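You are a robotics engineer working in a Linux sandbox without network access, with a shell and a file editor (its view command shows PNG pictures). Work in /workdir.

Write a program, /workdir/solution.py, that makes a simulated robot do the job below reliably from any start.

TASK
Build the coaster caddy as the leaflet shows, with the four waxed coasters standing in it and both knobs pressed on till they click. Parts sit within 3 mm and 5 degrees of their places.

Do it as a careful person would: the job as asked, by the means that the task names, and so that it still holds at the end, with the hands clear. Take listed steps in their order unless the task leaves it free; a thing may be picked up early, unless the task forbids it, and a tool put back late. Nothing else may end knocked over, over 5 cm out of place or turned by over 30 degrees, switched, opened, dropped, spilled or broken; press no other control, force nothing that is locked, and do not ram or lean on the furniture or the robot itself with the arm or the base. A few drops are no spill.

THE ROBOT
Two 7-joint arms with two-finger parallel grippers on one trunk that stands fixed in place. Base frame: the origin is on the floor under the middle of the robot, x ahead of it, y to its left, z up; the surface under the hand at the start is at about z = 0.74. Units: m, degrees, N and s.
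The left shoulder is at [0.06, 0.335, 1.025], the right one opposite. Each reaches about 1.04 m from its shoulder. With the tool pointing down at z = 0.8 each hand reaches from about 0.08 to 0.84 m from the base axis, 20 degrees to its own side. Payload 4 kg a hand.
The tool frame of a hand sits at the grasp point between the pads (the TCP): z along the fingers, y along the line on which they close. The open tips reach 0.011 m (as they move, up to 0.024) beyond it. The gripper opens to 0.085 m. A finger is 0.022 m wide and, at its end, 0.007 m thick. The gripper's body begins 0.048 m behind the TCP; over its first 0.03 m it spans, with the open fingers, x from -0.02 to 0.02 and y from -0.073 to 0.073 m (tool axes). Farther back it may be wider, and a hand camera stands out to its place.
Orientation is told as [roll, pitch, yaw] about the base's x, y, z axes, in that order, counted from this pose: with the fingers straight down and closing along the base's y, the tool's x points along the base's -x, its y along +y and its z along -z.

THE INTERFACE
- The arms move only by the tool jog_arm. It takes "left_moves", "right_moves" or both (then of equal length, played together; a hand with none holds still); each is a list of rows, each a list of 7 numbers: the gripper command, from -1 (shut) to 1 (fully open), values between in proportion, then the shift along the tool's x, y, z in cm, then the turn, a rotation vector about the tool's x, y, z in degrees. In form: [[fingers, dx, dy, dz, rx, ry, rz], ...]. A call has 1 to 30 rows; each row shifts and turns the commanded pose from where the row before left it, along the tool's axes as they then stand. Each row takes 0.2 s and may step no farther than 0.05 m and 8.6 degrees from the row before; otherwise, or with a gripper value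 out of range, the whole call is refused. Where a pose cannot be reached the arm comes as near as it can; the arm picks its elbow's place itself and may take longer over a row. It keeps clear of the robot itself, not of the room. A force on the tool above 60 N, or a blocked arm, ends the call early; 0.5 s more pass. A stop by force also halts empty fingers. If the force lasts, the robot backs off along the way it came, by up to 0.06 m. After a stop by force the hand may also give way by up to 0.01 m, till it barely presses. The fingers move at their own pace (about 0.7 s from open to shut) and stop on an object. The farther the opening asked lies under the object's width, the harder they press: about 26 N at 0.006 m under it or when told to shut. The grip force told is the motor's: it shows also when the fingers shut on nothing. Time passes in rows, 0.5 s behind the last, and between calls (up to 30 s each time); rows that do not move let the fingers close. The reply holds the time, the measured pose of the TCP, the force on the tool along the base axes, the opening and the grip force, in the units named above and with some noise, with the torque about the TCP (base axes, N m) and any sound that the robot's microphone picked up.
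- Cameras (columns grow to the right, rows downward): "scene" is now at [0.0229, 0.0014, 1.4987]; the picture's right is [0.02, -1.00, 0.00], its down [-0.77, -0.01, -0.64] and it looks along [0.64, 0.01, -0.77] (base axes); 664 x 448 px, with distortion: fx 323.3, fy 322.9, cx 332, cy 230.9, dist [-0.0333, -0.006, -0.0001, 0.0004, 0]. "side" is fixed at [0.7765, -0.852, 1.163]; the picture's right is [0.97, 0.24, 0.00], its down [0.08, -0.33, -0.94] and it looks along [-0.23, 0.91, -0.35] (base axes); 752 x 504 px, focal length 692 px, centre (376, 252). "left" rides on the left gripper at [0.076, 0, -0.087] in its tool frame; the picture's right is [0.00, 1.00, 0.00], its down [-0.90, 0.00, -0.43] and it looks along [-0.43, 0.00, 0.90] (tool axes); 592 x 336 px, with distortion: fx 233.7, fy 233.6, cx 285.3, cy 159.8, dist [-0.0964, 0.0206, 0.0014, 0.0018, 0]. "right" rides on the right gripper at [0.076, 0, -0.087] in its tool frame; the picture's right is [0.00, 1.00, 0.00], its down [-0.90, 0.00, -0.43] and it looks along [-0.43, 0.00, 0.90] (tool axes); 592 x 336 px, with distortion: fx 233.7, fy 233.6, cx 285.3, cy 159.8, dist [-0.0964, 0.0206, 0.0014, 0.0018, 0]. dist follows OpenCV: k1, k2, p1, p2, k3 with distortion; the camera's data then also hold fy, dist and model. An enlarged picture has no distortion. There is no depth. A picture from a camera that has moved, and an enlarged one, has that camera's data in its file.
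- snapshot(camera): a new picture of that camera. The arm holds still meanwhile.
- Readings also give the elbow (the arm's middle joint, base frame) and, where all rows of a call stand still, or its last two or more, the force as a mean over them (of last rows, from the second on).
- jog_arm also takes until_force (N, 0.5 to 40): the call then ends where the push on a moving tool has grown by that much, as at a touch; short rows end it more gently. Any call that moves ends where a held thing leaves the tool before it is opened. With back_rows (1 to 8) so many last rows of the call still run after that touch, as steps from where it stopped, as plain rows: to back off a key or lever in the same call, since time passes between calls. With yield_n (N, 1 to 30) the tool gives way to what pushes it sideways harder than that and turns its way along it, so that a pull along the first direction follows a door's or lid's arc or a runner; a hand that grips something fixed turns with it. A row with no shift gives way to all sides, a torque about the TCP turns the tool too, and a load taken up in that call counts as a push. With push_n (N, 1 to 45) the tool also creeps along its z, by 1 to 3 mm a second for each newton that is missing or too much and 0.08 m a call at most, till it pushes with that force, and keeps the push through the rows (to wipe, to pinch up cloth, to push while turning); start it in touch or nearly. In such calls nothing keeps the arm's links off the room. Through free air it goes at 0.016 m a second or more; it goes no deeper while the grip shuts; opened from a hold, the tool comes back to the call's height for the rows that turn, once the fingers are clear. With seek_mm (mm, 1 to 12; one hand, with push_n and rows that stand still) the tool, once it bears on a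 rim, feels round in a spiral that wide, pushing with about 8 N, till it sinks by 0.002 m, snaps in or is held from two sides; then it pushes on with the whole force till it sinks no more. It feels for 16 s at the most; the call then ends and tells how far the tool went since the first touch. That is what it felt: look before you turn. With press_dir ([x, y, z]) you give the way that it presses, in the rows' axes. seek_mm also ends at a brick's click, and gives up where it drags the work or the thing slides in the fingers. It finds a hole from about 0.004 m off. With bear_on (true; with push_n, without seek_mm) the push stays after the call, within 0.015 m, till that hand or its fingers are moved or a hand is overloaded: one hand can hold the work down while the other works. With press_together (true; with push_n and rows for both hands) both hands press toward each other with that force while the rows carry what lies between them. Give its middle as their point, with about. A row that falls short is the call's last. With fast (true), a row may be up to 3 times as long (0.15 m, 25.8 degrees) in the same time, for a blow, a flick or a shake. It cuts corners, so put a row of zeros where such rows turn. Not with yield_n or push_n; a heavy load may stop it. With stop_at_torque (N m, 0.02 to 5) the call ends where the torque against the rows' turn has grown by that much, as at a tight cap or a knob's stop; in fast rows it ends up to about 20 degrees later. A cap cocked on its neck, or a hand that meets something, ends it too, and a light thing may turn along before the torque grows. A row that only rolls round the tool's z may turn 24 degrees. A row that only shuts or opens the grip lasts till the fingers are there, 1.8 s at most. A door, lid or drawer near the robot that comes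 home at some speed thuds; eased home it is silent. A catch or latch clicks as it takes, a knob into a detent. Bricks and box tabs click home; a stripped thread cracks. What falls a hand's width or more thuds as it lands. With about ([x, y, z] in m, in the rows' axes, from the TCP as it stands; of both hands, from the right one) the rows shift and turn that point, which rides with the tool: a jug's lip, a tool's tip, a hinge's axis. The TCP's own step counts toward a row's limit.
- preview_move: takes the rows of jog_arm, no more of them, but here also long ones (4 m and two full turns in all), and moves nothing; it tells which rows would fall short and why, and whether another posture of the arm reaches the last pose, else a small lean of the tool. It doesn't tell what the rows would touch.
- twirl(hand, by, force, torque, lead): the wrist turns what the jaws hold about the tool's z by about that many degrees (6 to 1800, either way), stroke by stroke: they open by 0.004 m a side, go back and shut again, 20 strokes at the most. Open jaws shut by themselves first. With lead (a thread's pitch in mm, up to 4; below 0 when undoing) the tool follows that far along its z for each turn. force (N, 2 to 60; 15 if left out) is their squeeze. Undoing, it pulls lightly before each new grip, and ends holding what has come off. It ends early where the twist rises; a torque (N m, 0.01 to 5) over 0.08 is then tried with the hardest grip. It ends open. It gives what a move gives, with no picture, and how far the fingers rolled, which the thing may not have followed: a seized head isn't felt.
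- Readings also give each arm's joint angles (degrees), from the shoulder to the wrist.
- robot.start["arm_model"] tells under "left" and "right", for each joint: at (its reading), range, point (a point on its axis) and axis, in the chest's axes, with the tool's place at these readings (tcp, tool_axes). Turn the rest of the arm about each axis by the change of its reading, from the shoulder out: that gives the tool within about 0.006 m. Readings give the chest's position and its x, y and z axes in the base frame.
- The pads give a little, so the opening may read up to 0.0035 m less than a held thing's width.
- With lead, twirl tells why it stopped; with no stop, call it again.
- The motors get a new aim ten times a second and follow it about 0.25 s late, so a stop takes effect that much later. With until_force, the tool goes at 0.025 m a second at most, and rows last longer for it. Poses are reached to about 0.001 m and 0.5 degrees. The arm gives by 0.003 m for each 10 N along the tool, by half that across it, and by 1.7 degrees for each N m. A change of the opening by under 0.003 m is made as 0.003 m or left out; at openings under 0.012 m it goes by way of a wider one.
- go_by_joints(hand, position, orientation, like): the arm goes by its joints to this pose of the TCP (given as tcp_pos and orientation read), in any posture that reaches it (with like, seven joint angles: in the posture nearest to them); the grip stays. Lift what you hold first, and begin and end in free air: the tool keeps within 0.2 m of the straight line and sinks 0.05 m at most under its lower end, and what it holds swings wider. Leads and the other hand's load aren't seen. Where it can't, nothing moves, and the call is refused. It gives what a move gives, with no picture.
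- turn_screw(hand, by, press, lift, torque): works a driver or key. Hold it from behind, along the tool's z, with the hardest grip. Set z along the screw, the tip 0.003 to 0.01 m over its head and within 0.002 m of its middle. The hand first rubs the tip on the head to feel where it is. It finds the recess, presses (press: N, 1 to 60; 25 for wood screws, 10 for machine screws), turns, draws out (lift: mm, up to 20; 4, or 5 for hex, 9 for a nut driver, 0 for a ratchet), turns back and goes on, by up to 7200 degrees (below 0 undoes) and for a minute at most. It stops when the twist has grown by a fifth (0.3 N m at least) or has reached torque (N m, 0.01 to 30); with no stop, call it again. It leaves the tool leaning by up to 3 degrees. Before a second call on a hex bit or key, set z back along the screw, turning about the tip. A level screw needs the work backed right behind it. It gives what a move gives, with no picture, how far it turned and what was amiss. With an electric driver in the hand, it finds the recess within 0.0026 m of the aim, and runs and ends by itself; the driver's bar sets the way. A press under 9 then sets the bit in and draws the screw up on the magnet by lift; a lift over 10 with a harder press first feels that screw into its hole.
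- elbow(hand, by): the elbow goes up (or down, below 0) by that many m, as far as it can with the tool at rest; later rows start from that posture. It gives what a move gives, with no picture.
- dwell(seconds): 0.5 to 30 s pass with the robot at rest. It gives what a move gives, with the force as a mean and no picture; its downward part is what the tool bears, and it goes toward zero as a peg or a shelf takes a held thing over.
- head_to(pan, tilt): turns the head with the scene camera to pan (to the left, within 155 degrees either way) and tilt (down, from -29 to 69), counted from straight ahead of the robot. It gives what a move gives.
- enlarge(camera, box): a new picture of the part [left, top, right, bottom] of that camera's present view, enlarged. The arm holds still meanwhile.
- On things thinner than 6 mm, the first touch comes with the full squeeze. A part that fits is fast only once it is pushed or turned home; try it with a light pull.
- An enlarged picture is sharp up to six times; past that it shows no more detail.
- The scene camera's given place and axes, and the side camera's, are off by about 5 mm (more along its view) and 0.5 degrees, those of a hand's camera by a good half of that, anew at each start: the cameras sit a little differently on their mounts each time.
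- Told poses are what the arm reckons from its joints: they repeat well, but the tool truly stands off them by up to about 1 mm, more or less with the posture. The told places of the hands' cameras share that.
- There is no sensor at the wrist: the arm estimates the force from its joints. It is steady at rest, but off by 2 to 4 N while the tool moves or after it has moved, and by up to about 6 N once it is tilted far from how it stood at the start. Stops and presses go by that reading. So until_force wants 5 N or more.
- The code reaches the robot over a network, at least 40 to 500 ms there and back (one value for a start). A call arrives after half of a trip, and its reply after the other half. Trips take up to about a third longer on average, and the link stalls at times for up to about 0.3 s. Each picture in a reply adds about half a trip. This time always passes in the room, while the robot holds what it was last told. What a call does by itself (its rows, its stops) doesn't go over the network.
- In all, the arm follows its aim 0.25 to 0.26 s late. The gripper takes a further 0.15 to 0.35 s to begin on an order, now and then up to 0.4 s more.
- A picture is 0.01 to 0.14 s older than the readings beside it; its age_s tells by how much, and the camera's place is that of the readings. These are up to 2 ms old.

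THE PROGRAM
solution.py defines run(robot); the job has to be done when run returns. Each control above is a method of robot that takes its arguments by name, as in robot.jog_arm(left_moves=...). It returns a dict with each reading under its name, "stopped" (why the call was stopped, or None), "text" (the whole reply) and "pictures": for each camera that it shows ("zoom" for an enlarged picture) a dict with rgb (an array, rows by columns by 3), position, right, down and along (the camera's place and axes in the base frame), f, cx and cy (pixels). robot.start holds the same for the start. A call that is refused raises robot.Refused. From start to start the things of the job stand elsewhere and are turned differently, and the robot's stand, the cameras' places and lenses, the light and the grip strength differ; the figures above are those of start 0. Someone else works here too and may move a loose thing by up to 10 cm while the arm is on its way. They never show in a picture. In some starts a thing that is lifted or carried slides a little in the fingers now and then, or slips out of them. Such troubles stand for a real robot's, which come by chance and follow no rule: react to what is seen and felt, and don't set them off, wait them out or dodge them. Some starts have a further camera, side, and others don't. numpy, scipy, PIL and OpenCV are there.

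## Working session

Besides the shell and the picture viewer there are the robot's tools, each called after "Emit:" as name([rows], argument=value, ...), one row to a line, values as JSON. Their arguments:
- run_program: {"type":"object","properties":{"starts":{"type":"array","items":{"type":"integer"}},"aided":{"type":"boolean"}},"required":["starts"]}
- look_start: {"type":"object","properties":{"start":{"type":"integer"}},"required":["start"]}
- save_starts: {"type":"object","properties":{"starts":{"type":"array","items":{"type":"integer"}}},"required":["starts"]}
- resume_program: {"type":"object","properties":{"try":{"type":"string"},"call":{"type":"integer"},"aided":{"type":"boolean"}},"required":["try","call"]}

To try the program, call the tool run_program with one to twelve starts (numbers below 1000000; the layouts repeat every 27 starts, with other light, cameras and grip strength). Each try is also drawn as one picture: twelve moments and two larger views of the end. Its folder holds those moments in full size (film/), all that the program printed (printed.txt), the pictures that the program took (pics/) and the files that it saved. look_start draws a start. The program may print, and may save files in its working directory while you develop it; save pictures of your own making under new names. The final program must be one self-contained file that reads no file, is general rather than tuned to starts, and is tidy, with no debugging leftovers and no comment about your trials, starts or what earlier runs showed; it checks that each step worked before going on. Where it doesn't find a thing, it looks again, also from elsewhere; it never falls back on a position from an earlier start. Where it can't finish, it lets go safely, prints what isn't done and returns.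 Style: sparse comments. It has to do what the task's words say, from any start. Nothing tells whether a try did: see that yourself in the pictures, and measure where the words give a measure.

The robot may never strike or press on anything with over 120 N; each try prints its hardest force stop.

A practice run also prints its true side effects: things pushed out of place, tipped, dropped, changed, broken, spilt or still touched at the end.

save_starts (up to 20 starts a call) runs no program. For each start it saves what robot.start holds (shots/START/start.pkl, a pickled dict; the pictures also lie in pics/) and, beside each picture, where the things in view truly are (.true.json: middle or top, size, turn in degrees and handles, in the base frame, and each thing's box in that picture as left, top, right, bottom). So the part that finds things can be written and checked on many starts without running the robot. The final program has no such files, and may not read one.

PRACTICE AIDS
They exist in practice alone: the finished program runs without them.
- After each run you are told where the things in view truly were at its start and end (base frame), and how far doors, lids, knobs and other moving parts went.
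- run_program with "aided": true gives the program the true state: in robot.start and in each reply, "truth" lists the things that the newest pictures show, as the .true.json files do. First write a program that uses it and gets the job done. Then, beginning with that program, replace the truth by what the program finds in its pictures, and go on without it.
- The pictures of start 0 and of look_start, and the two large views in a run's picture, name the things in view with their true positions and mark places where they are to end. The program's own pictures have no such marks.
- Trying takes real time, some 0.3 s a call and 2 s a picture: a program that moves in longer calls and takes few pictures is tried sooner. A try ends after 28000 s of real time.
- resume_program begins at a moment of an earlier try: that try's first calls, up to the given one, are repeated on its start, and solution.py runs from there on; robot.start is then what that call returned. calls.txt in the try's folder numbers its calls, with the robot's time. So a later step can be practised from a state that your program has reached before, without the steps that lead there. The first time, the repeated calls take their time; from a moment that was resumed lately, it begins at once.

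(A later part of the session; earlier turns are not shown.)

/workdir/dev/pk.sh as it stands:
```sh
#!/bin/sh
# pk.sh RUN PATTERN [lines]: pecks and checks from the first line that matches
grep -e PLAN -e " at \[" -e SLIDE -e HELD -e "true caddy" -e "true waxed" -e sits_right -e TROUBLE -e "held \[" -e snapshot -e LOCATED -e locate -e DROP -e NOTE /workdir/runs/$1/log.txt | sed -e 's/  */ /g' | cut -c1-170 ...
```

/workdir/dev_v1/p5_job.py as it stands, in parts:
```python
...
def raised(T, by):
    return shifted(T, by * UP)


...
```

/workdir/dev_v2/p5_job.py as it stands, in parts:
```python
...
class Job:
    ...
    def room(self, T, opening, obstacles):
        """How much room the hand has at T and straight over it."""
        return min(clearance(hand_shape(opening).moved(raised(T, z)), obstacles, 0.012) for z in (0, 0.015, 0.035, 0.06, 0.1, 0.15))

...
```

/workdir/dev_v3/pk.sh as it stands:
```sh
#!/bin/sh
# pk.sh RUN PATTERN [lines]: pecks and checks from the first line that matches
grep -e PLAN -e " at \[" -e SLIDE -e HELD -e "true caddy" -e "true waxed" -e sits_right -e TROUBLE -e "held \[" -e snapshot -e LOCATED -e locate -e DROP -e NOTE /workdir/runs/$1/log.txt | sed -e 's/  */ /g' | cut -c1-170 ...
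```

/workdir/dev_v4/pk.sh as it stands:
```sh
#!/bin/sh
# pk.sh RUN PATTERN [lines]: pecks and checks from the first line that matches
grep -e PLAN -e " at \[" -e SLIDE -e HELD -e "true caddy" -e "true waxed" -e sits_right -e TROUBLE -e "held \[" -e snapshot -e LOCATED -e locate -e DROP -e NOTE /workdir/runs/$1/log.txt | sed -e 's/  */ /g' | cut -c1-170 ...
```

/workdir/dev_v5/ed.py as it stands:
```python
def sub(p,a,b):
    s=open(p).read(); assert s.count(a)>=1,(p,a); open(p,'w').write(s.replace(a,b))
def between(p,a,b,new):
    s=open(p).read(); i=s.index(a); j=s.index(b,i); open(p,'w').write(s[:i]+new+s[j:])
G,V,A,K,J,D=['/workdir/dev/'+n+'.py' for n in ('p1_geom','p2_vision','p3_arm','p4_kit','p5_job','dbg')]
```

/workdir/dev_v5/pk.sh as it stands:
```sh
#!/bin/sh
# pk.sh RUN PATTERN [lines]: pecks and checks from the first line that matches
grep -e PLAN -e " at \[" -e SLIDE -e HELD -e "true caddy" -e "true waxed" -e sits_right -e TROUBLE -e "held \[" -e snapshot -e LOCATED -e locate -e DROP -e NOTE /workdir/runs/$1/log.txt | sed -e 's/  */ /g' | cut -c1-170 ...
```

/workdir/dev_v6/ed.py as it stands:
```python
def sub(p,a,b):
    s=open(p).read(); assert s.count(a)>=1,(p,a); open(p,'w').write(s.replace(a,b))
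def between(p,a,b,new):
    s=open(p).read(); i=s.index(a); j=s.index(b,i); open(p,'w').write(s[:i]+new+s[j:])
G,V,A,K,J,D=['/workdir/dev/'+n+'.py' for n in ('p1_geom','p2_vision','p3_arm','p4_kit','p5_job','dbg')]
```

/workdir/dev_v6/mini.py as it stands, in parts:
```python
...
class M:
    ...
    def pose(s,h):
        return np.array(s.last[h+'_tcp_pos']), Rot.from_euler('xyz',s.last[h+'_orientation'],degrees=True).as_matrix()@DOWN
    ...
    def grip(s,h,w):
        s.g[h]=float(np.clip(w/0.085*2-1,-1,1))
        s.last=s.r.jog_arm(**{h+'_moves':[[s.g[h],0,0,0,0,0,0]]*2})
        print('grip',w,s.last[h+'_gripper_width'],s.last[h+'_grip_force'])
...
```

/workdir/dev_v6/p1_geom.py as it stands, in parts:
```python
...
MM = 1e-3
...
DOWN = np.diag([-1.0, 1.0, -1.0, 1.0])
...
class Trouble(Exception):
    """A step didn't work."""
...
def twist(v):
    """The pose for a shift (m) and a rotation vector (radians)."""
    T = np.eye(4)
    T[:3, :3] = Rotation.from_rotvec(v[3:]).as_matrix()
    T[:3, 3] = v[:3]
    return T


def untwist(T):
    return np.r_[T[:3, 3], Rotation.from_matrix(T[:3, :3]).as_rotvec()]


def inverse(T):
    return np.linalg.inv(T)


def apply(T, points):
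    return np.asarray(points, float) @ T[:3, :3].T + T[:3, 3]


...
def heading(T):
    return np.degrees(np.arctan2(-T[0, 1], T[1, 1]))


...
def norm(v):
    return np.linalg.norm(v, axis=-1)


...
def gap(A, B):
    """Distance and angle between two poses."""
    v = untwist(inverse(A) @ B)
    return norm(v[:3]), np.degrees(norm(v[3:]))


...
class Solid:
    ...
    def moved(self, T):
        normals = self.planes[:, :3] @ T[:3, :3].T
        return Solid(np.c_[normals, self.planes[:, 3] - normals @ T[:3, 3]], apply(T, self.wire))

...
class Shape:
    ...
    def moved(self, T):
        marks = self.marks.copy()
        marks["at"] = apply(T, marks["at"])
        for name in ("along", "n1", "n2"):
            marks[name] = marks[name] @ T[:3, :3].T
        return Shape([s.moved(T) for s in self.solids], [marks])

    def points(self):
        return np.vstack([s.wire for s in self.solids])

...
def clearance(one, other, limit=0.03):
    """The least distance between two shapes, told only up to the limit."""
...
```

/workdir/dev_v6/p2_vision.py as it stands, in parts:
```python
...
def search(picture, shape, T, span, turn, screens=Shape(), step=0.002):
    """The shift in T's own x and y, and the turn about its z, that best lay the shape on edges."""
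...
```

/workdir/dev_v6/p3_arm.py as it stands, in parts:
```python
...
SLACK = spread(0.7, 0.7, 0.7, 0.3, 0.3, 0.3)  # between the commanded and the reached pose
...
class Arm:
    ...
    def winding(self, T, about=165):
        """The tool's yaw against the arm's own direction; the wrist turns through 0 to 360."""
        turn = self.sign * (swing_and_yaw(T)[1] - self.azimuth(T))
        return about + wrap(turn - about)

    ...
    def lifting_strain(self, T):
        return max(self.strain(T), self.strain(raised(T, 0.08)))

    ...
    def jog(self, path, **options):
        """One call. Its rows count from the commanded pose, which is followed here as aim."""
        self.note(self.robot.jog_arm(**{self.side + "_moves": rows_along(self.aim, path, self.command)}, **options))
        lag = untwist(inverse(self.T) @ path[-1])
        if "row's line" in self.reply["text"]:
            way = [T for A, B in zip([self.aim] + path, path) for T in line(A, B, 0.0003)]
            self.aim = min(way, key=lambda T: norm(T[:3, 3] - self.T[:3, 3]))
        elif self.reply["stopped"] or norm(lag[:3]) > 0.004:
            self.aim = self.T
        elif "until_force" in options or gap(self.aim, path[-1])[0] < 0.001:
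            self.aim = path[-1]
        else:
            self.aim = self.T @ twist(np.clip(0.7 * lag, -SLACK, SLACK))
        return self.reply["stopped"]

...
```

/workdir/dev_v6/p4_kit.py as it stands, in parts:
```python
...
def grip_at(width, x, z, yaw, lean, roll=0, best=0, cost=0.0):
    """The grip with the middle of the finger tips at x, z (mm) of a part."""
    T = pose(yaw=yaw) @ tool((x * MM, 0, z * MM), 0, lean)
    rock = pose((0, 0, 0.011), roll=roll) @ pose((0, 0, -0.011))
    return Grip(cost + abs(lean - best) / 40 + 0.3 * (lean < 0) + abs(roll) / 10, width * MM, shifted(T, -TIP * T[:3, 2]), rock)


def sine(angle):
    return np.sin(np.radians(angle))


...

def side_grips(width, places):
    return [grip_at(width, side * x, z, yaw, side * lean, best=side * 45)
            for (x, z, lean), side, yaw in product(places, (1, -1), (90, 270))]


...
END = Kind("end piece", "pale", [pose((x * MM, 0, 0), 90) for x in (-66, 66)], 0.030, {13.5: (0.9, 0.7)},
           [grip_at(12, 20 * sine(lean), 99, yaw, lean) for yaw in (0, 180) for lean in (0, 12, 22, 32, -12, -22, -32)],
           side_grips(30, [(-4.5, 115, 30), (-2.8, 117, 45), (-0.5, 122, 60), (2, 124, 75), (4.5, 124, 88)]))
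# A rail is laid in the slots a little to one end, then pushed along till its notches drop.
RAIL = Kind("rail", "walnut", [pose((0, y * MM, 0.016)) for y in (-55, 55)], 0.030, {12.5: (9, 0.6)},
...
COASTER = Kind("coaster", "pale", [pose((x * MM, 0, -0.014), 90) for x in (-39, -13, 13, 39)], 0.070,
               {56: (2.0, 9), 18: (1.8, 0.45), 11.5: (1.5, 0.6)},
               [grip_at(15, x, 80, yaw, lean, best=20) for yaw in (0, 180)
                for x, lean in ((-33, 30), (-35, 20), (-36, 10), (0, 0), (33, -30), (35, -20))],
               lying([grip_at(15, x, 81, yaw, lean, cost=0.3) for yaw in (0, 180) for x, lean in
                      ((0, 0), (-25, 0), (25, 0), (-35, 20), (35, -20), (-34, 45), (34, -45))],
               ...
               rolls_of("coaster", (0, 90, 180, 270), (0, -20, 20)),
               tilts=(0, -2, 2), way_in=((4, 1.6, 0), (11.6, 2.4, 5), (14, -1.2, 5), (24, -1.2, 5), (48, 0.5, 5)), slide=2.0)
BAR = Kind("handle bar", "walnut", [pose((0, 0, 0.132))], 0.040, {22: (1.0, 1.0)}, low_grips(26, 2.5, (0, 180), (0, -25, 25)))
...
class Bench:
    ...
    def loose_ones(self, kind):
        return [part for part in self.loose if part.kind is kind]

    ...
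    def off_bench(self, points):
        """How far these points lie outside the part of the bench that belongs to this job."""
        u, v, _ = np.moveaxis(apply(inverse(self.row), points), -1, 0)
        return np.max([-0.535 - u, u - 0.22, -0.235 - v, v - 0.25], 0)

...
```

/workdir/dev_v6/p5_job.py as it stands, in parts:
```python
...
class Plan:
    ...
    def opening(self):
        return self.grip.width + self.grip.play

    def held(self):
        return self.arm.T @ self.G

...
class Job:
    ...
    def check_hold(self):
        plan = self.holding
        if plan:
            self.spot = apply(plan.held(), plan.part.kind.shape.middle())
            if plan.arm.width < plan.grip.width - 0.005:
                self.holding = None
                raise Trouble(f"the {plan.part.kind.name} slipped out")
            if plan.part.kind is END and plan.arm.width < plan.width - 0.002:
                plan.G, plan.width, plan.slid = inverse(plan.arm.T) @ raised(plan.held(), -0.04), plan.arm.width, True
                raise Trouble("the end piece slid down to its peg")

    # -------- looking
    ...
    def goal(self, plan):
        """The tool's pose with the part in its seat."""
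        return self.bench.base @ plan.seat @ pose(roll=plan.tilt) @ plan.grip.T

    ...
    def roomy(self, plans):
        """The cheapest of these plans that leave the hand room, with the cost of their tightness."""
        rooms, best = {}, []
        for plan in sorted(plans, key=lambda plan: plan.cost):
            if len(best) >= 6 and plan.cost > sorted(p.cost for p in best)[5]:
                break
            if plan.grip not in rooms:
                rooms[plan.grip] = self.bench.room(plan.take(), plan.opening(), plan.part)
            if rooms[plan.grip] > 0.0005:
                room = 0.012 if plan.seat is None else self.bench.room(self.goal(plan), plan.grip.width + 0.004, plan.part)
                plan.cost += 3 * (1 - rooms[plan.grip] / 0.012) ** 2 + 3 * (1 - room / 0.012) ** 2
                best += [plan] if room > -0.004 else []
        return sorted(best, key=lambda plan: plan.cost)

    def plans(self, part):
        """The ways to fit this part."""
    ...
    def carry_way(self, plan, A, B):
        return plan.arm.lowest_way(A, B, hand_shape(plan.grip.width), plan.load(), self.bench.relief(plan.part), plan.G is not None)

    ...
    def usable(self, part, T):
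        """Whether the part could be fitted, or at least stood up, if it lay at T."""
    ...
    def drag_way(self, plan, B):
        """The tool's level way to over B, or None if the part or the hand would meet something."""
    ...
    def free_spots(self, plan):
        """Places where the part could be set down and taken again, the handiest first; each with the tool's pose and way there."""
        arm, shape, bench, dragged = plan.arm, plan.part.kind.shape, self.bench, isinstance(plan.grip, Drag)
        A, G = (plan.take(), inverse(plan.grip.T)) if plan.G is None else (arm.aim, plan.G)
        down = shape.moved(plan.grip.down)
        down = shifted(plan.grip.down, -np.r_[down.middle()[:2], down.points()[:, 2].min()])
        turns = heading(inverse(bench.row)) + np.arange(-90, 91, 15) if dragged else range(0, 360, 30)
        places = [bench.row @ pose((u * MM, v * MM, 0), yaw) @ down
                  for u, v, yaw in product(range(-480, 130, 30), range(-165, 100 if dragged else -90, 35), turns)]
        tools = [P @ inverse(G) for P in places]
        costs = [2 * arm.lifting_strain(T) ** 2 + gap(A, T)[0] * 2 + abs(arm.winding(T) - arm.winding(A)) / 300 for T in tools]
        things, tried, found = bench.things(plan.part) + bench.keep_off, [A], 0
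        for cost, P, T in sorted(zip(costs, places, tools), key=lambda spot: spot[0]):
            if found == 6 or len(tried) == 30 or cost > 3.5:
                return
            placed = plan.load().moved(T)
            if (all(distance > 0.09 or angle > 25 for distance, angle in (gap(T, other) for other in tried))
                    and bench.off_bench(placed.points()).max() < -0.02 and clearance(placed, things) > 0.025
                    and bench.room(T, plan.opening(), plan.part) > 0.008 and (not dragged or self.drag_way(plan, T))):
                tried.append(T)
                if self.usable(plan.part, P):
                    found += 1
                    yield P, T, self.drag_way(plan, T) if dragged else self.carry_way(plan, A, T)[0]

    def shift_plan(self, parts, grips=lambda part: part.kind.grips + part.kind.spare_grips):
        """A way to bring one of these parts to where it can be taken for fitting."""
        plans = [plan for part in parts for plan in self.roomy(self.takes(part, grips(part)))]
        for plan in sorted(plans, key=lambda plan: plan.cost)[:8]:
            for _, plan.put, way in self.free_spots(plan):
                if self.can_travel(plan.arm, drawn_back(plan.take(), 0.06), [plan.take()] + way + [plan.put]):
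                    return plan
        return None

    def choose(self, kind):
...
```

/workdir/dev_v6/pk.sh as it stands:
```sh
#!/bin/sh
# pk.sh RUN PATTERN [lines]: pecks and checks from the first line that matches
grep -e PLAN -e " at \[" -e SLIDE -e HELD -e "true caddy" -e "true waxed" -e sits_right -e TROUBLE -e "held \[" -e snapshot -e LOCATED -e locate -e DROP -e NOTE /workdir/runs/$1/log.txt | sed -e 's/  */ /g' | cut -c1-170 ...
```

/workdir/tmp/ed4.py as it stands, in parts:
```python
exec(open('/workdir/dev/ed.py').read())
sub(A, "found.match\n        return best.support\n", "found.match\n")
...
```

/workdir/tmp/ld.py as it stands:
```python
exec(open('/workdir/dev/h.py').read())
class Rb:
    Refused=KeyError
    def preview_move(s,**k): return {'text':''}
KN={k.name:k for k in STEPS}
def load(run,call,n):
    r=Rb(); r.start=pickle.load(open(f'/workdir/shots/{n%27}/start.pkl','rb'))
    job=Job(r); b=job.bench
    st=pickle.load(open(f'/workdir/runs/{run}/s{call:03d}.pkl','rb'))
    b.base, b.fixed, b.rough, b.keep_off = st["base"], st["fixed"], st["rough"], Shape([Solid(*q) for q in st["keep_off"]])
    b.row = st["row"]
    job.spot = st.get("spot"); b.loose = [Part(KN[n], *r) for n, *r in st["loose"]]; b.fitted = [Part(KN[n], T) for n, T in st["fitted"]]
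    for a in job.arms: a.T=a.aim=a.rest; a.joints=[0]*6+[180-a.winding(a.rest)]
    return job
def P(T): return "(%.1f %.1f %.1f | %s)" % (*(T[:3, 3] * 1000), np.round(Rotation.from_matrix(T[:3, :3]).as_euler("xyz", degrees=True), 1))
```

Emit:
resume_program(try="042_start14", call=226, aided=true)

```text
start 14: the program crashed; ended at 489 s after 9 calls; force stops 0; side effects: caddy coaster0 is still touched; picture: runs/043_start14/film.png
truly, at the start (base frame, m): caddy base middle [0.627, -0.101, 0.75], turned -100.0 degrees; waxed coaster middle [0.635, 0.199, 0.792], turned 0.0 degrees; waxed coaster middle [0.635, 0.153, 0.792], turned 0.0 degrees; waxed coaster middle [0.635, 0.107, 0.792], turned 0.0 degrees; waxed coaster middle [0.635, 0.061, 0.792], turned 0.0 degrees; caddy end piece middle [0.635, -0.273, 0.83], turned -90.0 degrees; caddy rail middle [0.456, 0.126, 0.751], turned -85.0 degrees; caddy end piece middle [0.635, -0.337, 0.83], turned -90.0 degrees; caddy rail middle [0.535, 0.096, 0.751], turned -93.0 degrees; caddy handle bar middle [0.494, -0.154, 0.746], turned 100.0 degrees; caddy knob middle [0.749, -0.363, 0.751], turned -60.0 degrees; caddy knob middle [0.531, -0.272, 0.751], turned -50.0 degrees; red hose plug middle [0.595, -0.478, 0.747], turned -90.0 degrees; coaster caddy leaflet middle [0.845, -0.071, 0.873], turned -88.0 degrees; red hose plug middle [0.595, -0.532, 0.747], turned -90.0 degrees; red trainer hose middle [0.503, -0.543, 0.744]
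truly, at the end (base frame, m): caddy base middle [0.619, -0.098, 0.75], turned -100.0 degrees; waxed coaster middle [0.611, -0.138, 0.806], turned -9.0 degrees; waxed coaster middle [0.617, -0.111, 0.793], turned -9.0 degrees; waxed coaster middle [0.622, -0.085, 0.793], turned -10.0 degrees; waxed coaster middle [0.627, -0.06, 0.793], turned -10.0 degrees; caddy end piece middle [0.631, -0.033, 0.831], turned -100.0 degrees; caddy rail middle [0.565, -0.088, 0.787], turned -100.0 degrees; caddy end piece middle [0.608, -0.163, 0.831], turned -100.0 degrees; caddy rail middle [0.673, -0.107, 0.787], turned -100.0 degrees; caddy handle bar middle [0.494, -0.154, 0.746], turned 100.0 degrees; caddy knob middle [0.749, -0.363, 0.751], turned -60.0 degrees; caddy knob middle [0.531, -0.272, 0.751], turned -50.0 degrees; coaster caddy leaflet middle [0.845, -0.071, 0.873], turned -88.0 degrees; red hose plug middle [0.595, -0.478, 0.747], turned -90.0 degrees; red trainer hose middle [0.503, -0.543, 0.744]; red hose plug middle [0.595, -0.532, 0.747], turned -90.0 degrees
Traceback (most recent call last):
  File "solution.py", line 2239, in run
    spy.enlarge(camera="right",box=[int(c[0]-110),max(0,int(c[1]-75)),int(c[0]+110),int(c[1]+75)])
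    ~~~~~~~~~~~^^^^^^^^^^^^^^^^^^^^^^^^^^^^^^^^^^^^^^^^^^^^^^^^^^^^^^^^^^^^^^^^^^^^^^^^^^^^^^^^^^^
  File "solution.py", line 2104, in call
    r = f(**k)
Refused: 737 is not a number from 0 to 592
```

```bash
cd /workdir && cat runs/043_start14/log.txt | cut -c1-700; ls runs/043_start14/pics | tail -14; cat dev/mont.py
```

```text
 445 [0.5694, -0.1342, 0.8603] [2.5, -22.0, -9.6] [0.4, -0.3, 3.2]
 447   #1 snapshot side
 447 [('caddy base', [0.619, -0.098, 0.75], -100.0, 0), ('waxed coaster', [0.611, -0.138, 0.807], -9.0, 93), ('waxed coaster', [0.617, -0.111, 0.793], -9.0, 90), ('waxed coaster', [0.622, -0.085, 0.793], -10.0, 90), ('waxed coaster', [0.627, -0.06, 0.793], -10.0, 90), ('caddy end piece', [0.631, -0.033, 0.831], -100.0, 0), ('caddy rail', [0.565, -0.088, 0.787], -100.0, 0), ('caddy end piece', [0.608, -0.163, 0.831], -100.0, 0), ('caddy rail', [0.673, -0.107, 0.787], -100.0, 0), ('caddy handle bar', [0.494, -0.154, 0.746], 100.0, 0), ('caddy knob', [0.749, -0.363, 0.751], -60.0, 0), ('caddy knob', [0.531, -0.272, 0.751], -50.0, 0), ('coaster caddy leaflet', [0.845, -0.071, 0.873], -88.0, 0)]
 448   #2 enlarge side
 451   #3 snapshot scene
 451 [('caddy base', [0.619, -0.098, 0.75], -100.0, 0), ('waxed coaster', [0.611, -0.138, 0.807], -9.0, 93), ('waxed coaster', [0.617, -0.111, 0.793], -9.0, 90), ('waxed coaster', [0.622, -0.085, 0.793], -10.0, 90), ('waxed coaster', [0.627, -0.06, 0.793], -10.0, 90), ('caddy end piece', [0.631, -0.033, 0.831], -100.0, 0), ('caddy rail', [0.565, -0.088, 0.787], -100.0, 0), ('caddy end piece', [0.608, -0.163, 0.831], -100.0, 0), ('caddy rail', [0.673, -0.107, 0.787], -100.0, 0), ('caddy handle bar', [0.494, -0.154, 0.746], 100.0, 0), ('caddy knob', [0.749, -0.363, 0.751], -60.0, 0), ('caddy knob', [0.531, -0.272, 0.751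], -50.0, 0), ('coaster caddy leaflet', [0.845, -0.071, 0.873], -88.0, 0)]
 453   #4 enlarge scene
 454   #5 snapshot left
 454 [('caddy base', [0.619, -0.098, 0.75], -100.0, 0), ('waxed coaster', [0.611, -0.138, 0.807], -9.0, 93), ('waxed coaster', [0.617, -0.111, 0.793], -9.0, 90), ('waxed coaster', [0.622, -0.085, 0.793], -10.0, 90), ('waxed coaster', [0.627, -0.06, 0.793], -10.0, 90), ('caddy end piece', [0.631, -0.033, 0.831], -100.0, 0), ('caddy rail', [0.565, -0.088, 0.787], -100.0, 0), ('caddy end piece', [0.608, -0.163, 0.831], -100.0, 0), ('caddy rail', [0.673, -0.107, 0.787], -100.0, 0), ('caddy handle bar', [0.494, -0.154, 0.746], 100.0, 0), ('caddy knob', [0.749, -0.363, 0.751], -60.0, 0), ('caddy knob', [0.531, -0.272, 0.751], -50.0, 0), ('coaster caddy leaflet', [0.845, -0.071, 0.873], -88.0, 0)]
 454 (575.0 -53.1 887.4 | [180.  55.  90.]) 1.8979462493861536
 462   #6 t487 r 26  [0.4133, -0.3233, 1.0243] [10.2, -33.7, -107.8] F [-1.2, -1.0, 3.1] w 0.0853 J [  3  20 -33 101  38  87  28]  right hand out of reach, approached as far as the arm can: row 17 (row 17: the arm would meet the other arm; short by 0.01 m and 1.0 degrees)
 464   #7 t488 r 27  [0.4136, -0.3224, 1.0248] [10.2, -33.7, -107.8] F [-1.1, -1.2, 2.9] w 0.0853 J [  3  20 -33 101  38  87  28]  right hand out of reach, approached as far as the arm can: row 1 (row 1: the arm would meet the other arm; short by 0.009 m and 1.0 degrees)
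 466   #8 snapshot right
 466   #9 enlarge REFUSED 737 is not a number from 0 to 592
268_side.json
268_side.png
269_zoom.json
269_zoom.png
270_scene.json
270_scene.png
271_zoom.json
271_zoom.png
272_left.json
272_left.png
275_right.json
275_right.png
import sys,glob
from PIL import Image, ImageDraw
def mont(files,out,cols=3,scale=1.0):
    ims=[Image.open(f).convert('RGB') for f in files]
    w=int(max(i.width for i in ims)*scale);h=int(max(i.height for i in ims)*scale)
    W=Image.new('RGB',(w*cols,h*((len(ims)+cols-1)//cols)))
    for k,(f,i) in enumerate(zip(files,ims)):
        i=i.resize((int(i.width*scale),int(i.height*scale)),Image.LANCZOS)
        ImageDraw.Draw(i).text((3,3),f.split('/')[-1],fill=(255,255,0))
        W.paste(i,((k%cols)*w,(k//cols)*h))
    W.save(out)
if __name__=='__main__':
    mont(sys.argv[4:],sys.argv[1],int(sys.argv[2]),float(sys.argv[3]))
```

```bash
cd /workdir && python3 dev/mont.py tmp/o.png 2 1.0 runs/043_start14/pics/269_zoom.png runs/043_start14/pics/271_zoom.png runs/043_start14/pics/272_left.png
```

```text
(no output)
```

View /workdir/tmp/o.png

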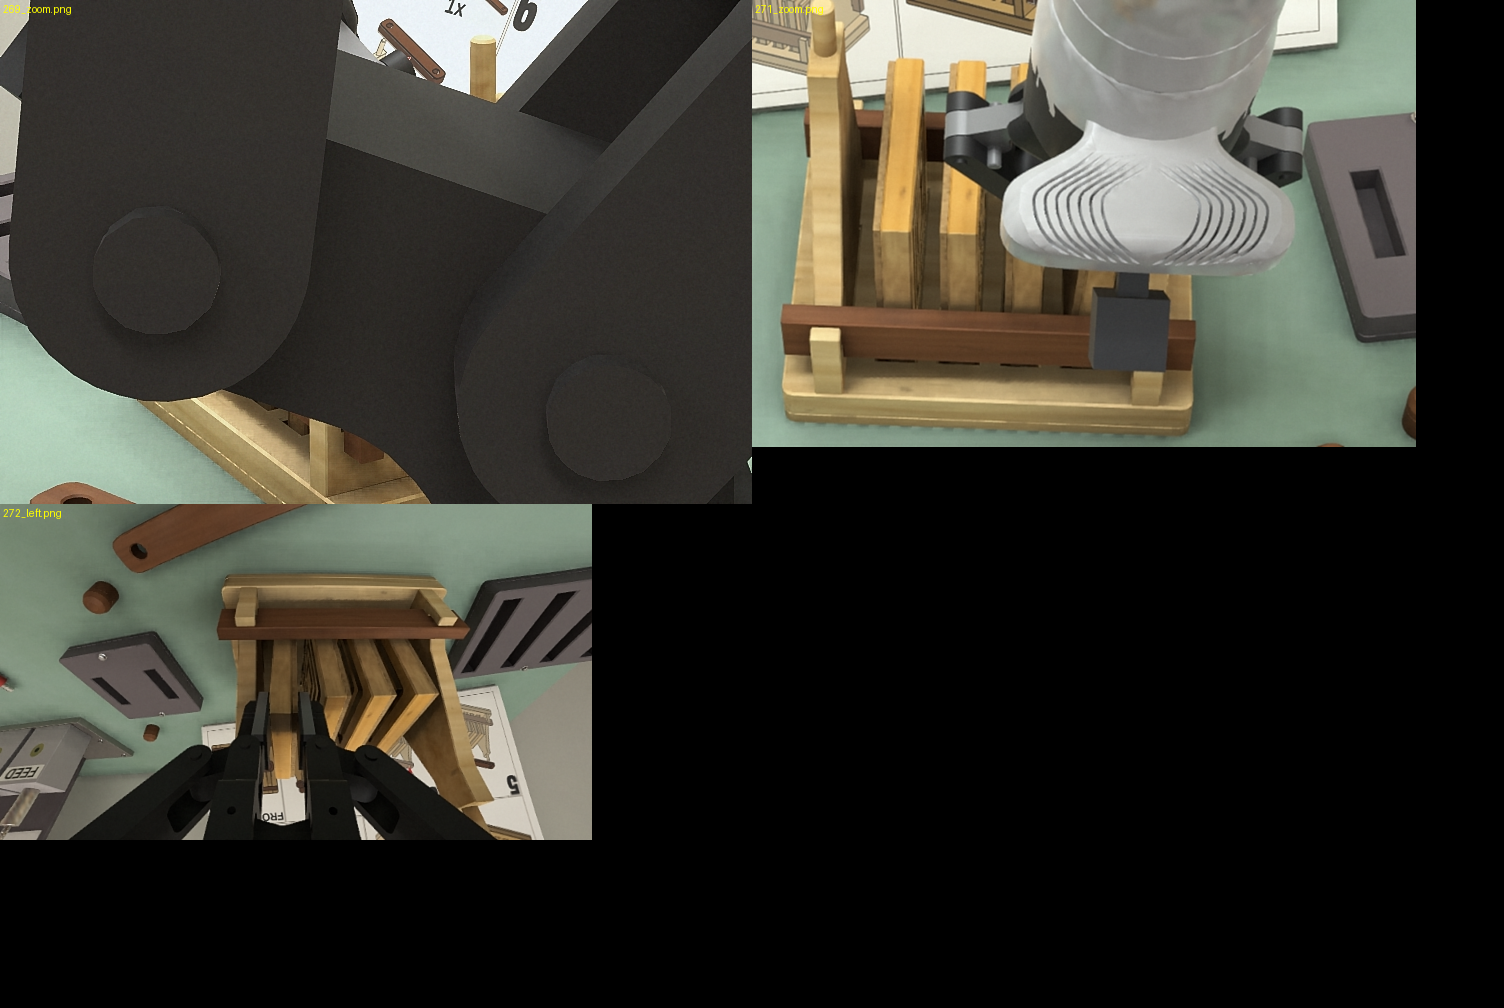

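```bash
cd /workdir && cat > tmp/s3.py <<'E'
# held errors of parts at the last sight before pecking, toward the lead
import sys,glob,re,numpy as np
rows={}
for pre in sys.argv[1:]:
  for d in sorted(glob.glob('/workdir/runs/%s*'%pre)):
    cur=None
    for l in open(d+'/log.txt'):
        if ' PLAN ' in l:
            m=re.search(r'PLAN (.*) (Grip|Roll|Drag) (left|right) cost (\S+).*grip \((\S+) ',l); cur=dict(k=m.group(1),arm=m.group(3),lead=np.sign(float(m.group(5))+1e-3),n=0,rel=None,run=d.split('/')[-1],cost=float(m.group(4))); rows.setdefault(cur['k'],[]).append(cur)
        elif cur and 'HELD' in l and cur['n']==0:
            cur['rel']=np.array(re.search(r'rel \[(.*)\]',l).group(1).split(),float)
        elif cur and '   at [' in l: cur['n']+=1
for k,rs in rows.items():
    rs=[r for r in rs if r['n'] and r['rel'] is not None]
    e=np.array([r['rel']*(r['lead'] if k=='coaster' else 1,1,1) for r in rs])
    print(k,len(rs),'mean',e.mean(0).round(2),'sd',e.std(0).round(2))
    for r,v in zip(rs,e):
        if r['n']>(4 if k=='coaster' else 2): print('   ',r['run'],r['arm'],r['n'],v,r['cost'])
E
python3 tmp/s3.py 042; dev/pk.sh 042_start57 "PLAN knob" 12; dev/pk.sh 042_start70 "PLAN knob" 22
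```

```text
end piece 23 mean [-0.05  0.05 -1.28] sd [0.61 0.42 1.01]
    042_start69 right 3 [-0.9 -0.  -1. ] 0.67
    042_start72 right 3 [-0.9 -0.8 -1. ] 0.52
rail 22 mean [0.14 0.19 0.16] sd [0.51 0.48 0.94]
coaster 46 mean [ 0.1  -0.09 -0.2 ] sd [0.82 0.48 0.3 ]
    042_start14 left 23 [ 1.3  0.4 -0.2] 4.34
    042_start14 left 5 [ 0.6 -1.  -1. ] 4.25
    042_start19 left 5 [-2.  -0.7  0.5] 3.03
    042_start19 left 5 [-0.3 -0.4 -0.5] 4.84
    042_start23 right 6 [ 0.8 -0.7 -0.4] 4.22
    042_start25 right 23 [ 1.  -0.1  0.2] 4.45
    042_start57 right 5 [ 1.2 -0.1 -0.2] 2.04
    042_start57 right 5 [-0.2 -0.2 -0.1] 4.62
    042_start57 left 5 [ 0.8  0.2 -0.3] 3.83
    042_start69 right 8 [-0.2 -0.4 -0.2] 4.17
    042_start71 left 5 [-0.3 -0.8  0.2] 5.48
handle bar 11 mean [ 0.43  0.47 -0.01] sd [0.44 0.51 0.37]
knob 22 mean [-0.28  0.22 -0.1 ] sd [0.59 0.65 0.3 ]
    042_start23 left 5 [-1.2 -0.3  0.3] 2.05
    042_start40 right 5 [ 0.   0.6 -0.5] 2.3
    042_start57 left 13 [ 0.1 -0.4 -0.3] 1.64
    042_start57 right 3 [-0.7  0.6 -0.4] 1.98
    042_start69 right 5 [ 0.5  1.4 -0. ] 2.64
    042_start70 right 8 [1.1 1.4 0. ] 2.98
 726 PLAN knob Grip left cost 1.64 part (360.3 71.4 740.0 | [ 0. 0. -0.]) grip (0.0 0.0 28.0 | [ 0. 0. 30.]) rock 0 seat (-66.0 0.0 144.0 | [ 0. 0. -30.]) 0
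 731 #313 snapshot left
 740 #318 snapshot left
 750 #322 snapshot left
 750 held [ 1 ] weight 7.41
 750 HELD true-believed [ 0.3 0.8 -0.3] tilt 0 rel [ 0.1 -0.4 -0.3]
[-0.44 -0.52] h 12.1 [0.02 0.68] h 9.1 [0.12 -0.97] h 10.3 [-0.65 0.15] h 8.6 [0.68 0.58] h 9.0 [1.4 -0.03] h 10.0 [-0.61 -1.94] h 10.6 [-1.55 -0.98] h 10.7 [-1.61 2.15] h 10.5 [-0.96 1.42] h 10.6 [0.55 -2.3 ] h 10.6 [1.49 -0.32] h 9.7 [0.84 0.73] h 1.2 
 829 PLAN knob Grip right cost 1.98 part (426.6 -264.2 740.0 | [ 0. 0. -0.]) grip (0.0 0.0 28.0 | [ 0. 0. -30.]) rock 0 seat (66.0 0.0 144.0 | [0. 0. 0.]) 0
 836 #348 snapshot right
 844 #353 snapshot right
 857 #358 snapshot right
 857 held [ 1 ] weight 7.20
 677 PLAN knob Grip right cost 3.15 part (347.5 -356.0 740.0 | [ 0. 0. -0.]) grip (0.0 0.0 28.0 | [ 0. 0. -30.]) rock 0 seat (-66.0 0.0 144.0 | [ 0. 0. -60.]) 0
 684 #288 snapshot right
 697 #294 snapshot right
 713 #299 snapshot right
 713 held [ 1 ] weight 7.49
 713 HELD true-believed [-0.6 0.9 0.1] tilt 0 rel [-0.5 0.2 0.1]
[-0.42 0.05] h 12.9 [0.49 -0.13] h 1.7 
 748 PLAN knob Grip right cost 2.98 part (300.2 -369.9 740.0 | [0. 0. 0.]) grip (4.4 -0.0 29.1 | [ 0. -12. 180.]) rock 0 seat (66.0 0.0 144.0 | [ 0. 0. -120.]) 0
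 756 #311 snapshot right
 764 #316 snapshot right
 778 #321 snapshot right
 778 held [ 1 ] weight 8.57
 778 HELD true-believed [0.3 0.3 0. ] tilt 0 rel [1.1 1.4 0. ]
[0.13 0.13] h 12.2 [-0.77 -0.25] h 9.2 [0.81 0.38] h 11.1 [-0.1 -0.41] h 9.9 [-0.75 0.97] h 10.0 [0.88 -0.56] h 11.1 [-0.11 0.95] h 10.3 [0.14 -0.73] h 1.7 
```

```bash
cd /workdir && python3 - <<'E'
exec(open('/workdir/dev/ed.py').read())
sub(A,'''            self.aim = min(way, key=lambda T: norm(T[:3, 3] - self.T[:3, 3]))
''','''            nearest = min(way, key=lambda T: norm(T[:3, 3] - self.T[:3, 3]))
            self.aim = self.T @ twist(np.clip(untwist(inverse(self.T) @ nearest), -SLACK, SLACK))
''')
sub(K,'''way_in=((4, 1.6, 0), (11.6, 2.4, 5), (14, -1.2, 5), (24, -1.2, 5), (48, 0.5, 5)), slide=2.0)''',
 '''way_in=((4, 1.2, 0), (9.5, 2, 2.5), (12.6, 2, 3.5), (14.6, -1.6, 3.5), (24, -1.6, 3.5), (48, 0.2, 3.5)), slide=2.0)''')
sub(K,'''{56: (2.0, 9), 18: (1.8, 0.45), 11.5: (1.5, 0.6)}''','''{55: (2.0, 9), 17: (1.8, 0.45), 11.5: (1.5, 0.6)}''')
sub(K,'''def side_grips(width, places):
    return [grip_at(width, side * x, z, yaw, side * lean, best=side * 45)
''','''def side_grips(width, places, cost=0.0):
    return [grip_at(width, side * x, z, yaw, side * lean, best=side * 45, cost=cost)
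''')
sub(K,'''           [grip_at(12, 20 * sine(lean), 99, yaw, lean) for yaw in (0, 180) for lean in (0, 12, 22, 32, -12, -22, -32)],
           side_grips(30, [(-4.5, 115, 30), (-2.8, 117, 45), (-0.5, 122, 60), (2, 124, 75), (4.5, 124, 88)]))''',
'''           [grip_at(12, 20 * sine(lean), 99, yaw, lean) for yaw in (0, 180) for lean in (0, 12, 22, 32, -12, -22, -32)]
           + side_grips(30, [(-4.5, 115, 30), (-2.8, 117, 45), (-0.5, 122, 60)], 2.0),
           side_grips(30, [(2, 124, 75), (4.5, 124, 88)], 2.0))''')
sub(J,'''            if plan.arm.width < plan.grip.width - 0.005:
                self.holding = None
                raise Trouble(f"the {plan.part.kind.name} slipped out")
            if plan.part.kind is END and plan.arm.width < plan.width - 0.002:
                plan.G, plan.width, plan.slid = inverse(plan.arm.T) @ raised(plan.held(), -0.04), plan.arm.width, True
                raise Trouble("the end piece slid down to its peg")
''','''            if plan.part.kind is END and 0.006 < plan.arm.width < plan.width - 0.002:
                plan.G, plan.width, plan.slid = inverse(plan.arm.T) @ raised(plan.held(), -0.04), plan.arm.width, True
                raise Trouble("the end piece slid down to its peg")
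            if plan.arm.width < plan.width - 0.005:
                self.holding = None
                raise Trouble(f"the {plan.part.kind.name} slipped out")
''')
between(J,'''        turns = heading(inverse(bench.row)) + np.arange(-90, 91, 15)''','''    def shift_plan(''','''        turns = heading(inverse(bench.row)) + np.arange(-90, 91, 15) if dragged else range(0, 360, 30)
        places = [bench.row @ pose((u * MM, v * MM, 0), yaw) @ down for u, v, yaw in product(range(-480, 130, 30), range(-190, 100, 30), turns)]
        spots = [(2 * arm.lifting_strain(T) ** 2 + gap(A, T)[0] * 2 + abs(arm.winding(T) - arm.winding(A)) / 300, P, T)
                 for P, T in zip(places, places @ inverse(G))]
        things, load, tried, found = bench.things(plan.part) + bench.keep_off, plan.load(), [A], 0
        for margin, (cost, P, T) in product((0.025, 0.01), sorted(spots, key=lambda spot: spot[0])):
            if found == 6 or len(tried) == 40:
                return
            if (cost < 3.5 and all(distance > 0.09 or angle > 25 for distance, angle in (gap(T, other) for other in tried))
                    and bench.off_bench(apply(T, load.points())).max() < -0.02 and clearance(load.moved(T), things) > margin
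                    and bench.room(T, plan.opening(), plan.part) > margin / 3 and (not dragged or self.drag_way(plan, T))):
                tried.append(T)
                if self.usable(plan.part, P):
                    found += 1
                    yield P, T, self.drag_way(plan, T) if dragged else self.carry_way(plan, A, T)[0]

''')
E
sed -n '/def free_spots/,/def choose/p' dev/p5_job.py; cat > tmp/a3.py <<'E'
exec(open('/workdir/tmp/ld.py').read())
job=load('042_start73',27,73); b=job.bench
t=time.time(); pl=job.choose(END); print(time.time()-t, pl.arm.side,P(pl.grip.T@DOWN),pl.cost,pl.seat is not None and P(pl.seat), b.room(job.goal(pl),pl.grip.width+.004,pl.part))
for q in job.plans(b.loose_ones(END)[0]): print(q.arm.side,P(q.grip.T@DOWN),round(q.cost,2),P(q.seat), b.room(job.goal(q),q.grip.width+.004,q.part))
t=time.time(); pl=job.shift_plan(b.loose_ones(END)); print(time.time()-t, pl and (pl.arm.side,P(pl.grip.T@DOWN),P(inverse(b.row)@pl.put@inverse(pl.grip.T))))
E
python3 tmp/a3.py
```

```text
    def free_spots(self, plan):
        """Places where the part could be set down and taken again, the handiest first; each with the tool's pose and way there."""
        arm, shape, bench, dragged = plan.arm, plan.part.kind.shape, self.bench, isinstance(plan.grip, Drag)
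        A, G = (plan.take(), inverse(plan.grip.T)) if plan.G is None else (arm.aim, plan.G)
        down = shape.moved(plan.grip.down)
        down = shifted(plan.grip.down, -np.r_[down.middle()[:2], down.points()[:, 2].min()])
        turns = heading(inverse(bench.row)) + np.arange(-90, 91, 15) if dragged else range(0, 360, 30)
        places = [bench.row @ pose((u * MM, v * MM, 0), yaw) @ down for u, v, yaw in product(range(-480, 130, 30), range(-190, 100, 30), turns)]
        spots = [(2 * arm.lifting_strain(T) ** 2 + gap(A, T)[0] * 2 + abs(arm.winding(T) - arm.winding(A)) / 300, P, T)
                 for P, T in zip(places, places @ inverse(G))]
        things, load, tried, found = bench.things(plan.part) + bench.keep_off, plan.load(), [A], 0
        for margin, (cost, P, T) in product((0.025, 0.01), sorted(spots, key=lambda spot: spot[0])):
            if found == 6 or len(tried) == 40:
                return
            if (cost < 3.5 and all(distance > 0.09 or angle > 25 for distance, angle in (gap(T, other) for other in tried))
                    and bench.off_bench(apply(T, load.points())).max() < -0.02 and clearance(load.moved(T), things) > margin
                    and bench.room(T, plan.opening(), plan.part) > margin / 3 and (not dragged or self.drag_way(plan, T))):
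                tried.append(T)
                if self.usable(plan.part, P):
                    found += 1
                    yield P, T, self.drag_way(plan, T) if dragged else self.carry_way(plan, A, T)[0]

    def shift_plan(self, parts, grips=lambda part: part.kind.grips + part.kind.spare_grips):
        """A way to bring one of these parts to where it can be taken for fitting."""
        plans = [plan for part in parts for plan in self.roomy(self.takes(part, grips(part)))]
        for plan in sorted(plans, key=lambda plan: plan.cost)[:8]:
            for _, plan.put, way in self.free_spots(plan):
                if self.can_travel(plan.arm, drawn_back(plan.take(), 0.06), [plan.take()] + way + [plan.put]):
                    return plan
        return None

    def choose(self, kind):
1.457855224609375 left (0.0 19.8 134.0 | [-0. 45. 90.]) 3.9511398837975866 (66.0 0.0 0.0 | [ 0.  0. 90.]) 0.007720371491246825
left (0.0 19.8 134.0 | [-0. 45. 90.]) 3.72 (66.0 0.0 0.0 | [ 0.  0. 90.]) 0.007720371491246825
right (0.0 19.8 134.0 | [-0. 45. 90.]) 5.03 (66.0 0.0 0.0 | [ 0.  0. 90.]) 0.007720371491246825
left (0.0 19.8 134.0 | [  0. -45. -90.]) 8.41 (66.0 0.0 0.0 | [ 0.  0. 90.]) -0.0025741602655787177
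right (0.0 19.8 134.0 | [  0. -45. -90.]) 8.57 (66.0 0.0 0.0 | [ 0.  0. 90.]) -0.0025741602655787177
right (0.0 21.3 134.0 | [  0. -60. -90.]) 8.71 (66.0 0.0 0.0 | [ 0.  0. 90.]) -0.003675027757220728
left (0.0 21.3 134.0 | [  0. -60. -90.]) 9.41 (66.0 0.0 0.0 | [ 0.  0. 90.]) -0.003675027757220728
2.387702703475952 ('right', '(-2.1 0.0 119.4 | [  0. -32.   0.])', '(30.0 -190.0 13.5 | [0. 0. 0.])')
```

```bash
cd /workdir && python3 - <<'E'
exec(open('/workdir/dev/ed.py').read())
sub(J,'''                best += [plan] if room > -0.004 else []''','''                best += [plan] if room > -0.004 * (plan.part.kind is COASTER) else []  # its neighbour tips aside''')
E
cat tmp/e6.py; grep -n "STATE\|PLAN" runs/042_start14/log.txt | cut -c1-70 | sed -n 13,17p;  grep -n "STATE\|PLAN" runs/042_start25/log.txt | cut -c1-70 | sed -n 13,17p; (python3 dev/plan_test.py 0 1 2 3 4 5 6 7 8 9 10 11 12 13 > tmp/pt1.txt 2>&1 &) ; python3 dev/plan_test.py 14 15 16 17 18 19 20 21 22 23 24 25 26 > tmp/pt2.txt 2>&1; sleep 20; cat tmp/pt1.txt tmp/pt2.txt | sed -e 's/ h[0-9]* n[0-9/]* c0//g'
```

```text
_ds = Job.do_step
def _ds2(self, kind):
    if kind in (COASTER, BAR, KNOB): raise Trouble("enough")
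    _ds(self, kind)
Job.do_step = _ds2
276: 399 STATE at call 175
278: 400 PLAN coaster Grip right cost 4.07 part (634.5 153.6 745.0 | [
321: 455 STATE at call 200
326: 462 PLAN coaster Grip left cost 4.34 part (634.5 199.6 745.0 | [0
411: 624 STATE at call 256
286: 373 STATE at call 173
288: 374 PLAN coaster Grip right cost 4.38 part (534.8 152.6 745.0 | [
331: 425 STATE at call 198
333: 427 PLAN coaster Grip right cost 4.45 part (534.9 198.6 745.0 | [
412: 550 STATE at call 248
Still running in the background as job /tmp/bash_jobs.1000/7c8189db9bf8 (pid 11228).
```

```bash
cd /workdir && cat tmp/pt1.txt tmp/pt2.txt | sed -e 's/ h[0-9]* n[0-9/]* c0//g'; ps aux | grep plan_test
```

```text
0 Er1.8[-32 11/12] Er1.8[-32 12/12] Rr0.6[0 12/12] Rl1.7[-12 11/12] Cl2.4[20 9/3] Cl4.5[20 9/0] Cl5.9[30 9/0] Cr6.0[-20 12/0] Hl1.9[-24 12/12] Kl2.1[0 12/4] Kr3.4[24 12/2] 31s
1 Er0.5[0 10/12] Er0.5[0 12/12] Rr0.8[0 12/12] Rr2.4[12r9 9/12] Cl2.6[20 9/3] Cl4.5[10 9/0] Cl4.6[10 10/0] Cl4.7[10 12/-1] Hl0.8[0 12/12] Kr2.0[0 12/4] Kr2.6[0 6/4] 50s
2 Er1.9[-22 11/12] Er1.9[-32 12/12] Rr0.6[0 12/12] Rl1.5[-12 12/12] Cl2.4[20 9/3] Cl4.3[20 9/0] Cl4.3[20 9/0] Cl5.1[30 12/0] Hl1.6[-12 12/12] Kr4.5[-36 12/2] **Grip knob** Kr2.8[12 12/3] 36s
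3 Er0.7[0 10/12] Er0.7[0 12/12] Rl0.8[0 11/12] Rr2.5[0r9 9/12] Cr2.5[20 10/3] Cr4.5[20 9/0] Cl5.1[10 10/0] Cl5.2[10 12/-1] Hl1.4[12 10/12] Kr1.9[0 12/4] Kr2.1[0 12/4] 60s
4 Er0.5[0 10/12] Er0.5[0 12/12] Rl0.6[0 12/12] Rr2.0[0r9 12/12] Cl2.4[20 9/3] Cr4.4[20 9/0] Cr4.5[20 10/0] Cl4.7[10 12/-1] Hr0.8[0 12/12] Kr1.9[0 12/4] Kl1.9[0 12/4] 48s
5 Er0.6[0 10/12] Er0.5[0 12/12] Rl0.8[0 12/12] Rr1.1[0 12/12] Cr2.6[20 10/3] Cl4.5[10 9/0] Cl4.6[10 10/0] Cl4.7[10 12/-1] Hr1.0[12 11/12] Kr1.8[0 10/4] Kl2.1[0 12/4] 37s
6 Er0.8[0 10/12] Er0.7[0 12/12] Rl0.8[0 12/12] Rr1.6[12 7/12] Cl2.6[20 10/3] Cl4.5[20 9/0] Cl4.6[20 10/0] Cl4.9[10 12/-1] Hr0.8[0 12/12] Kr1.9[0 12/4] Kr2.6[12 10/3] 52s
7 Er0.6[0 10/12] Er0.6[0 12/12] Rl0.7[0 12/12] Rl1.3[0 11/12] Cl2.6[20 9/3] Cl4.5[20 9/0] Cl4.5[10 10/0] Cr4.4[20 12/0] Hl0.9[0 12/12] Kr2.1[0 12/4] Kr2.7[12 11/3] 45s
8 Er0.6[0 10/12] Er0.5[0 12/12] Rl0.7[0 12/12] Rl1.3[0 11/12] Cl2.4[20 10/3] Cl4.4[20 9/0] Cl4.5[20 9/0] Cl5.0[20 12/0] Hr1.7[36 12/12] Kr2.0[0 8/4] Kr2.6[12 12/3] 47s
9 Er0.7[0 10/12] Er0.7[0 12/12] Rl0.8[0 12/12] Rr1.9[0r9 12/12] Cr2.5[20 9/3] Cr4.4[20 9/0] Cr4.4[20 10/0] Cr4.6[20 12/0] Hr1.3[0 12/12] Kr1.8[0 12/4] Kr2.0[0 12/4] 39s
10 Er0.5[0 10/12] Er0.5[0 12/12] Rl0.7[0 12/12] Rr1.1[0 12/12] Cr2.5[20 10/3] Cr4.5[20 9/0] Cl4.6[10 10/0] Cl4.8[10 12/-1] Hl0.9[0 10/12] Kr1.9[0 12/4] Kr1.9[0 12/4] 51s
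11 Er0.7[0 10/12] Er0.5[0 12/12] Rl0.6[0 12/12] Rr1.9[0r9 12/12] Cr2.5[20 10/3] Cr4.4[20 9/0] Cl4.5[10 10/0] Cl4.7[10 12/-1] Hr0.8[0 12/12] Kr1.9[0 12/4] Kl2.2[0 11/4] 37s
12 Er0.5[0 10/12] Er0.5[0 12/12] Rr0.8[0 12/12] Rr1.9[0r9 12/12] Cl2.7[20 10/3] Cr4.5[20 9/0] Cl4.7[10 10/0] Cl4.8[10 12/-1] Hl0.8[0 12/12] Kr1.8[0 12/4] Kl2.1[0 12/4] 45s
14 Er0.9[12 10/12] Er0.6[0 12/12] Rr0.7[0 12/12] Rr3.0[0r18 12/12] Cl2.4[20 9/3] Cl4.3[20 9/0] Cl4.3[20 10/0] Cl4.3[20 12/0] Hr1.4[0 9/12] Kr1.8[0 12/4] Kr2.7[12 12/3] 40s
15 Er0.7[0 10/12] Er0.6[0 12/12] Rr0.8[0 12/12] Rr2.0[0r9 11/12] Cr2.4[20 9/3] Cr4.3[20 9/0] Cr4.4[20 9/0] Cr4.4[20 12/0] Hl2.1[-12 12/12] Kr1.8[0 12/4] Kr2.7[12 12/3] 47s
16 Er0.6[0 10/12] Er0.5[0 12/12] Rl0.8[0 9/12] Rr2.0[0r9 9/12] Cl2.5[20 10/3] Cl4.4[20 9/0] Cl4.5[20 9/0] Cl4.6[20 12/0] Hr2.7[36 6/12] Kr3.2[0 12/4] Kr3.1[12 12/3] 48s
17 Er1.6[-22 11/12] Er1.6[-22 12/12] Rr0.6[0 10/12] Rl0.9[0 12/12] Cl2.3[20 9/3] Cl4.2[20 10/0] Cl4.4[10 9/0] Cl5.5[10 12/-1] Hl2.6[-24 12/12] Kr2.8[12 12/3] Kr4.1[36 10/2] 24s
18 Er0.5[0 10/12] Er0.5[0 12/12] Rr0.8[0 12/12] Rr1.4[0 12/12] Cr2.5[20 9/3] Cl4.5[10 9/0] Cl4.5[10 10/0] Cl4.6[10 12/-1] Hl0.9[0 12/12] Kr1.8[0 12/4] Kl2.5[0 12/4] 45s
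19 Er2.0[-22 11/12] El4.0[-45 12/7] Rl0.9[0 12/12] Rr3.7[0r18 12/12] Cl3.0[20 9/3] Cl5.0[20 9/0] Cl5.2[20 9/0] Cl5.3[20 12/0] Hl2.0[12 12/12] Kr2.1[0 12/4] Kr3.6[24 12/2] 31s
20 Er0.6[0 10/12] Er0.6[0 12/12] Rl0.6[0 12/12] Rl1.7[0 8/12] Cl2.5[20 9/3] Cl4.4[20 9/0] Cl4.5[10 10/0] Cl4.6[10 12/-1] Hr1.0[0 8/12] Kr1.8[0 12/4] Kl2.7[0 12/4] 50s
21 Er0.6[0 10/12] Er0.6[0 12/12] Rr0.7[0 12/12] Rr1.4[0 7/12] Cr2.6[20 10/3] Cr4.5[20 9/0] Cl4.5[10 9/0] Cl4.3[20 12/0] Hr1.0[12 12/12] Kr1.9[0 11/4] Kr2.6[12 12/3] 42s
22 Er1.8[-32 11/12] Er1.8[-32 12/12] Rr0.7[0 12/12] Rl3.6[-12 5/12] Cl2.6[20 9/3] Cr5.9[-20 9/0] Cr6.0[-20 9/0] Cr6.0[20 12/0] Hl1.9[-24 12/12] Kl2.7[12 12/3] Kr3.1[24 12/2] 43s
23 Er0.7[0 10/12] Er0.7[0 12/12] Rl0.8[0 12/12] Rr2.8[0r9 5/12] Cr2.5[20 9/3] Cr4.4[20 9/0] Cr4.6[20 10/0] Cr4.5[20 12/0] Hr1.2[0 9/12] Kr1.9[0 11/4] Kl2.1[0 12/4] 56s
24 Er0.5[0 10/12] Er0.5[0 12/12] Rr0.8[0 12/12] Rr2.0[0r9 11/12] Cr2.7[20 9/3] Cr4.6[20 9/0] Cr4.7[20 10/0] Cr4.7[20 12/0] Hr0.8[0 12/12] Kl2.1[0 11/4] Kl2.4[0 12/4] 57s
25 Er0.6[0 10/12] Er0.5[0 12/12] Rl0.6[0 12/12] Rr2.9[0r18 12/12] Cl2.4[20 9/3] Cl4.4[20 9/0] Cl4.5[20 10/0] Cl4.7[20 12/0] Hr0.8[0 12/12] Kr1.8[0 12/4] Kr1.9[0 12/4] 45s
26 Er0.5[0 10/12] Er0.6[0 12/12] Rr0.7[0 12/12] Rr2.9[0r18 10/12] Cr2.7[20 9/3] Cl4.5[10 9/0] Cl4.5[10 10/0] Cl4.6[10 12/-1] Hr1.1[12 12/12] Kl2.0[0 12/4] Kl2.4[0 12/4] 52s
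agent    11266  0.0  0.0   4320  2624 ?        S    08:32   0:00 grep plan_test
```

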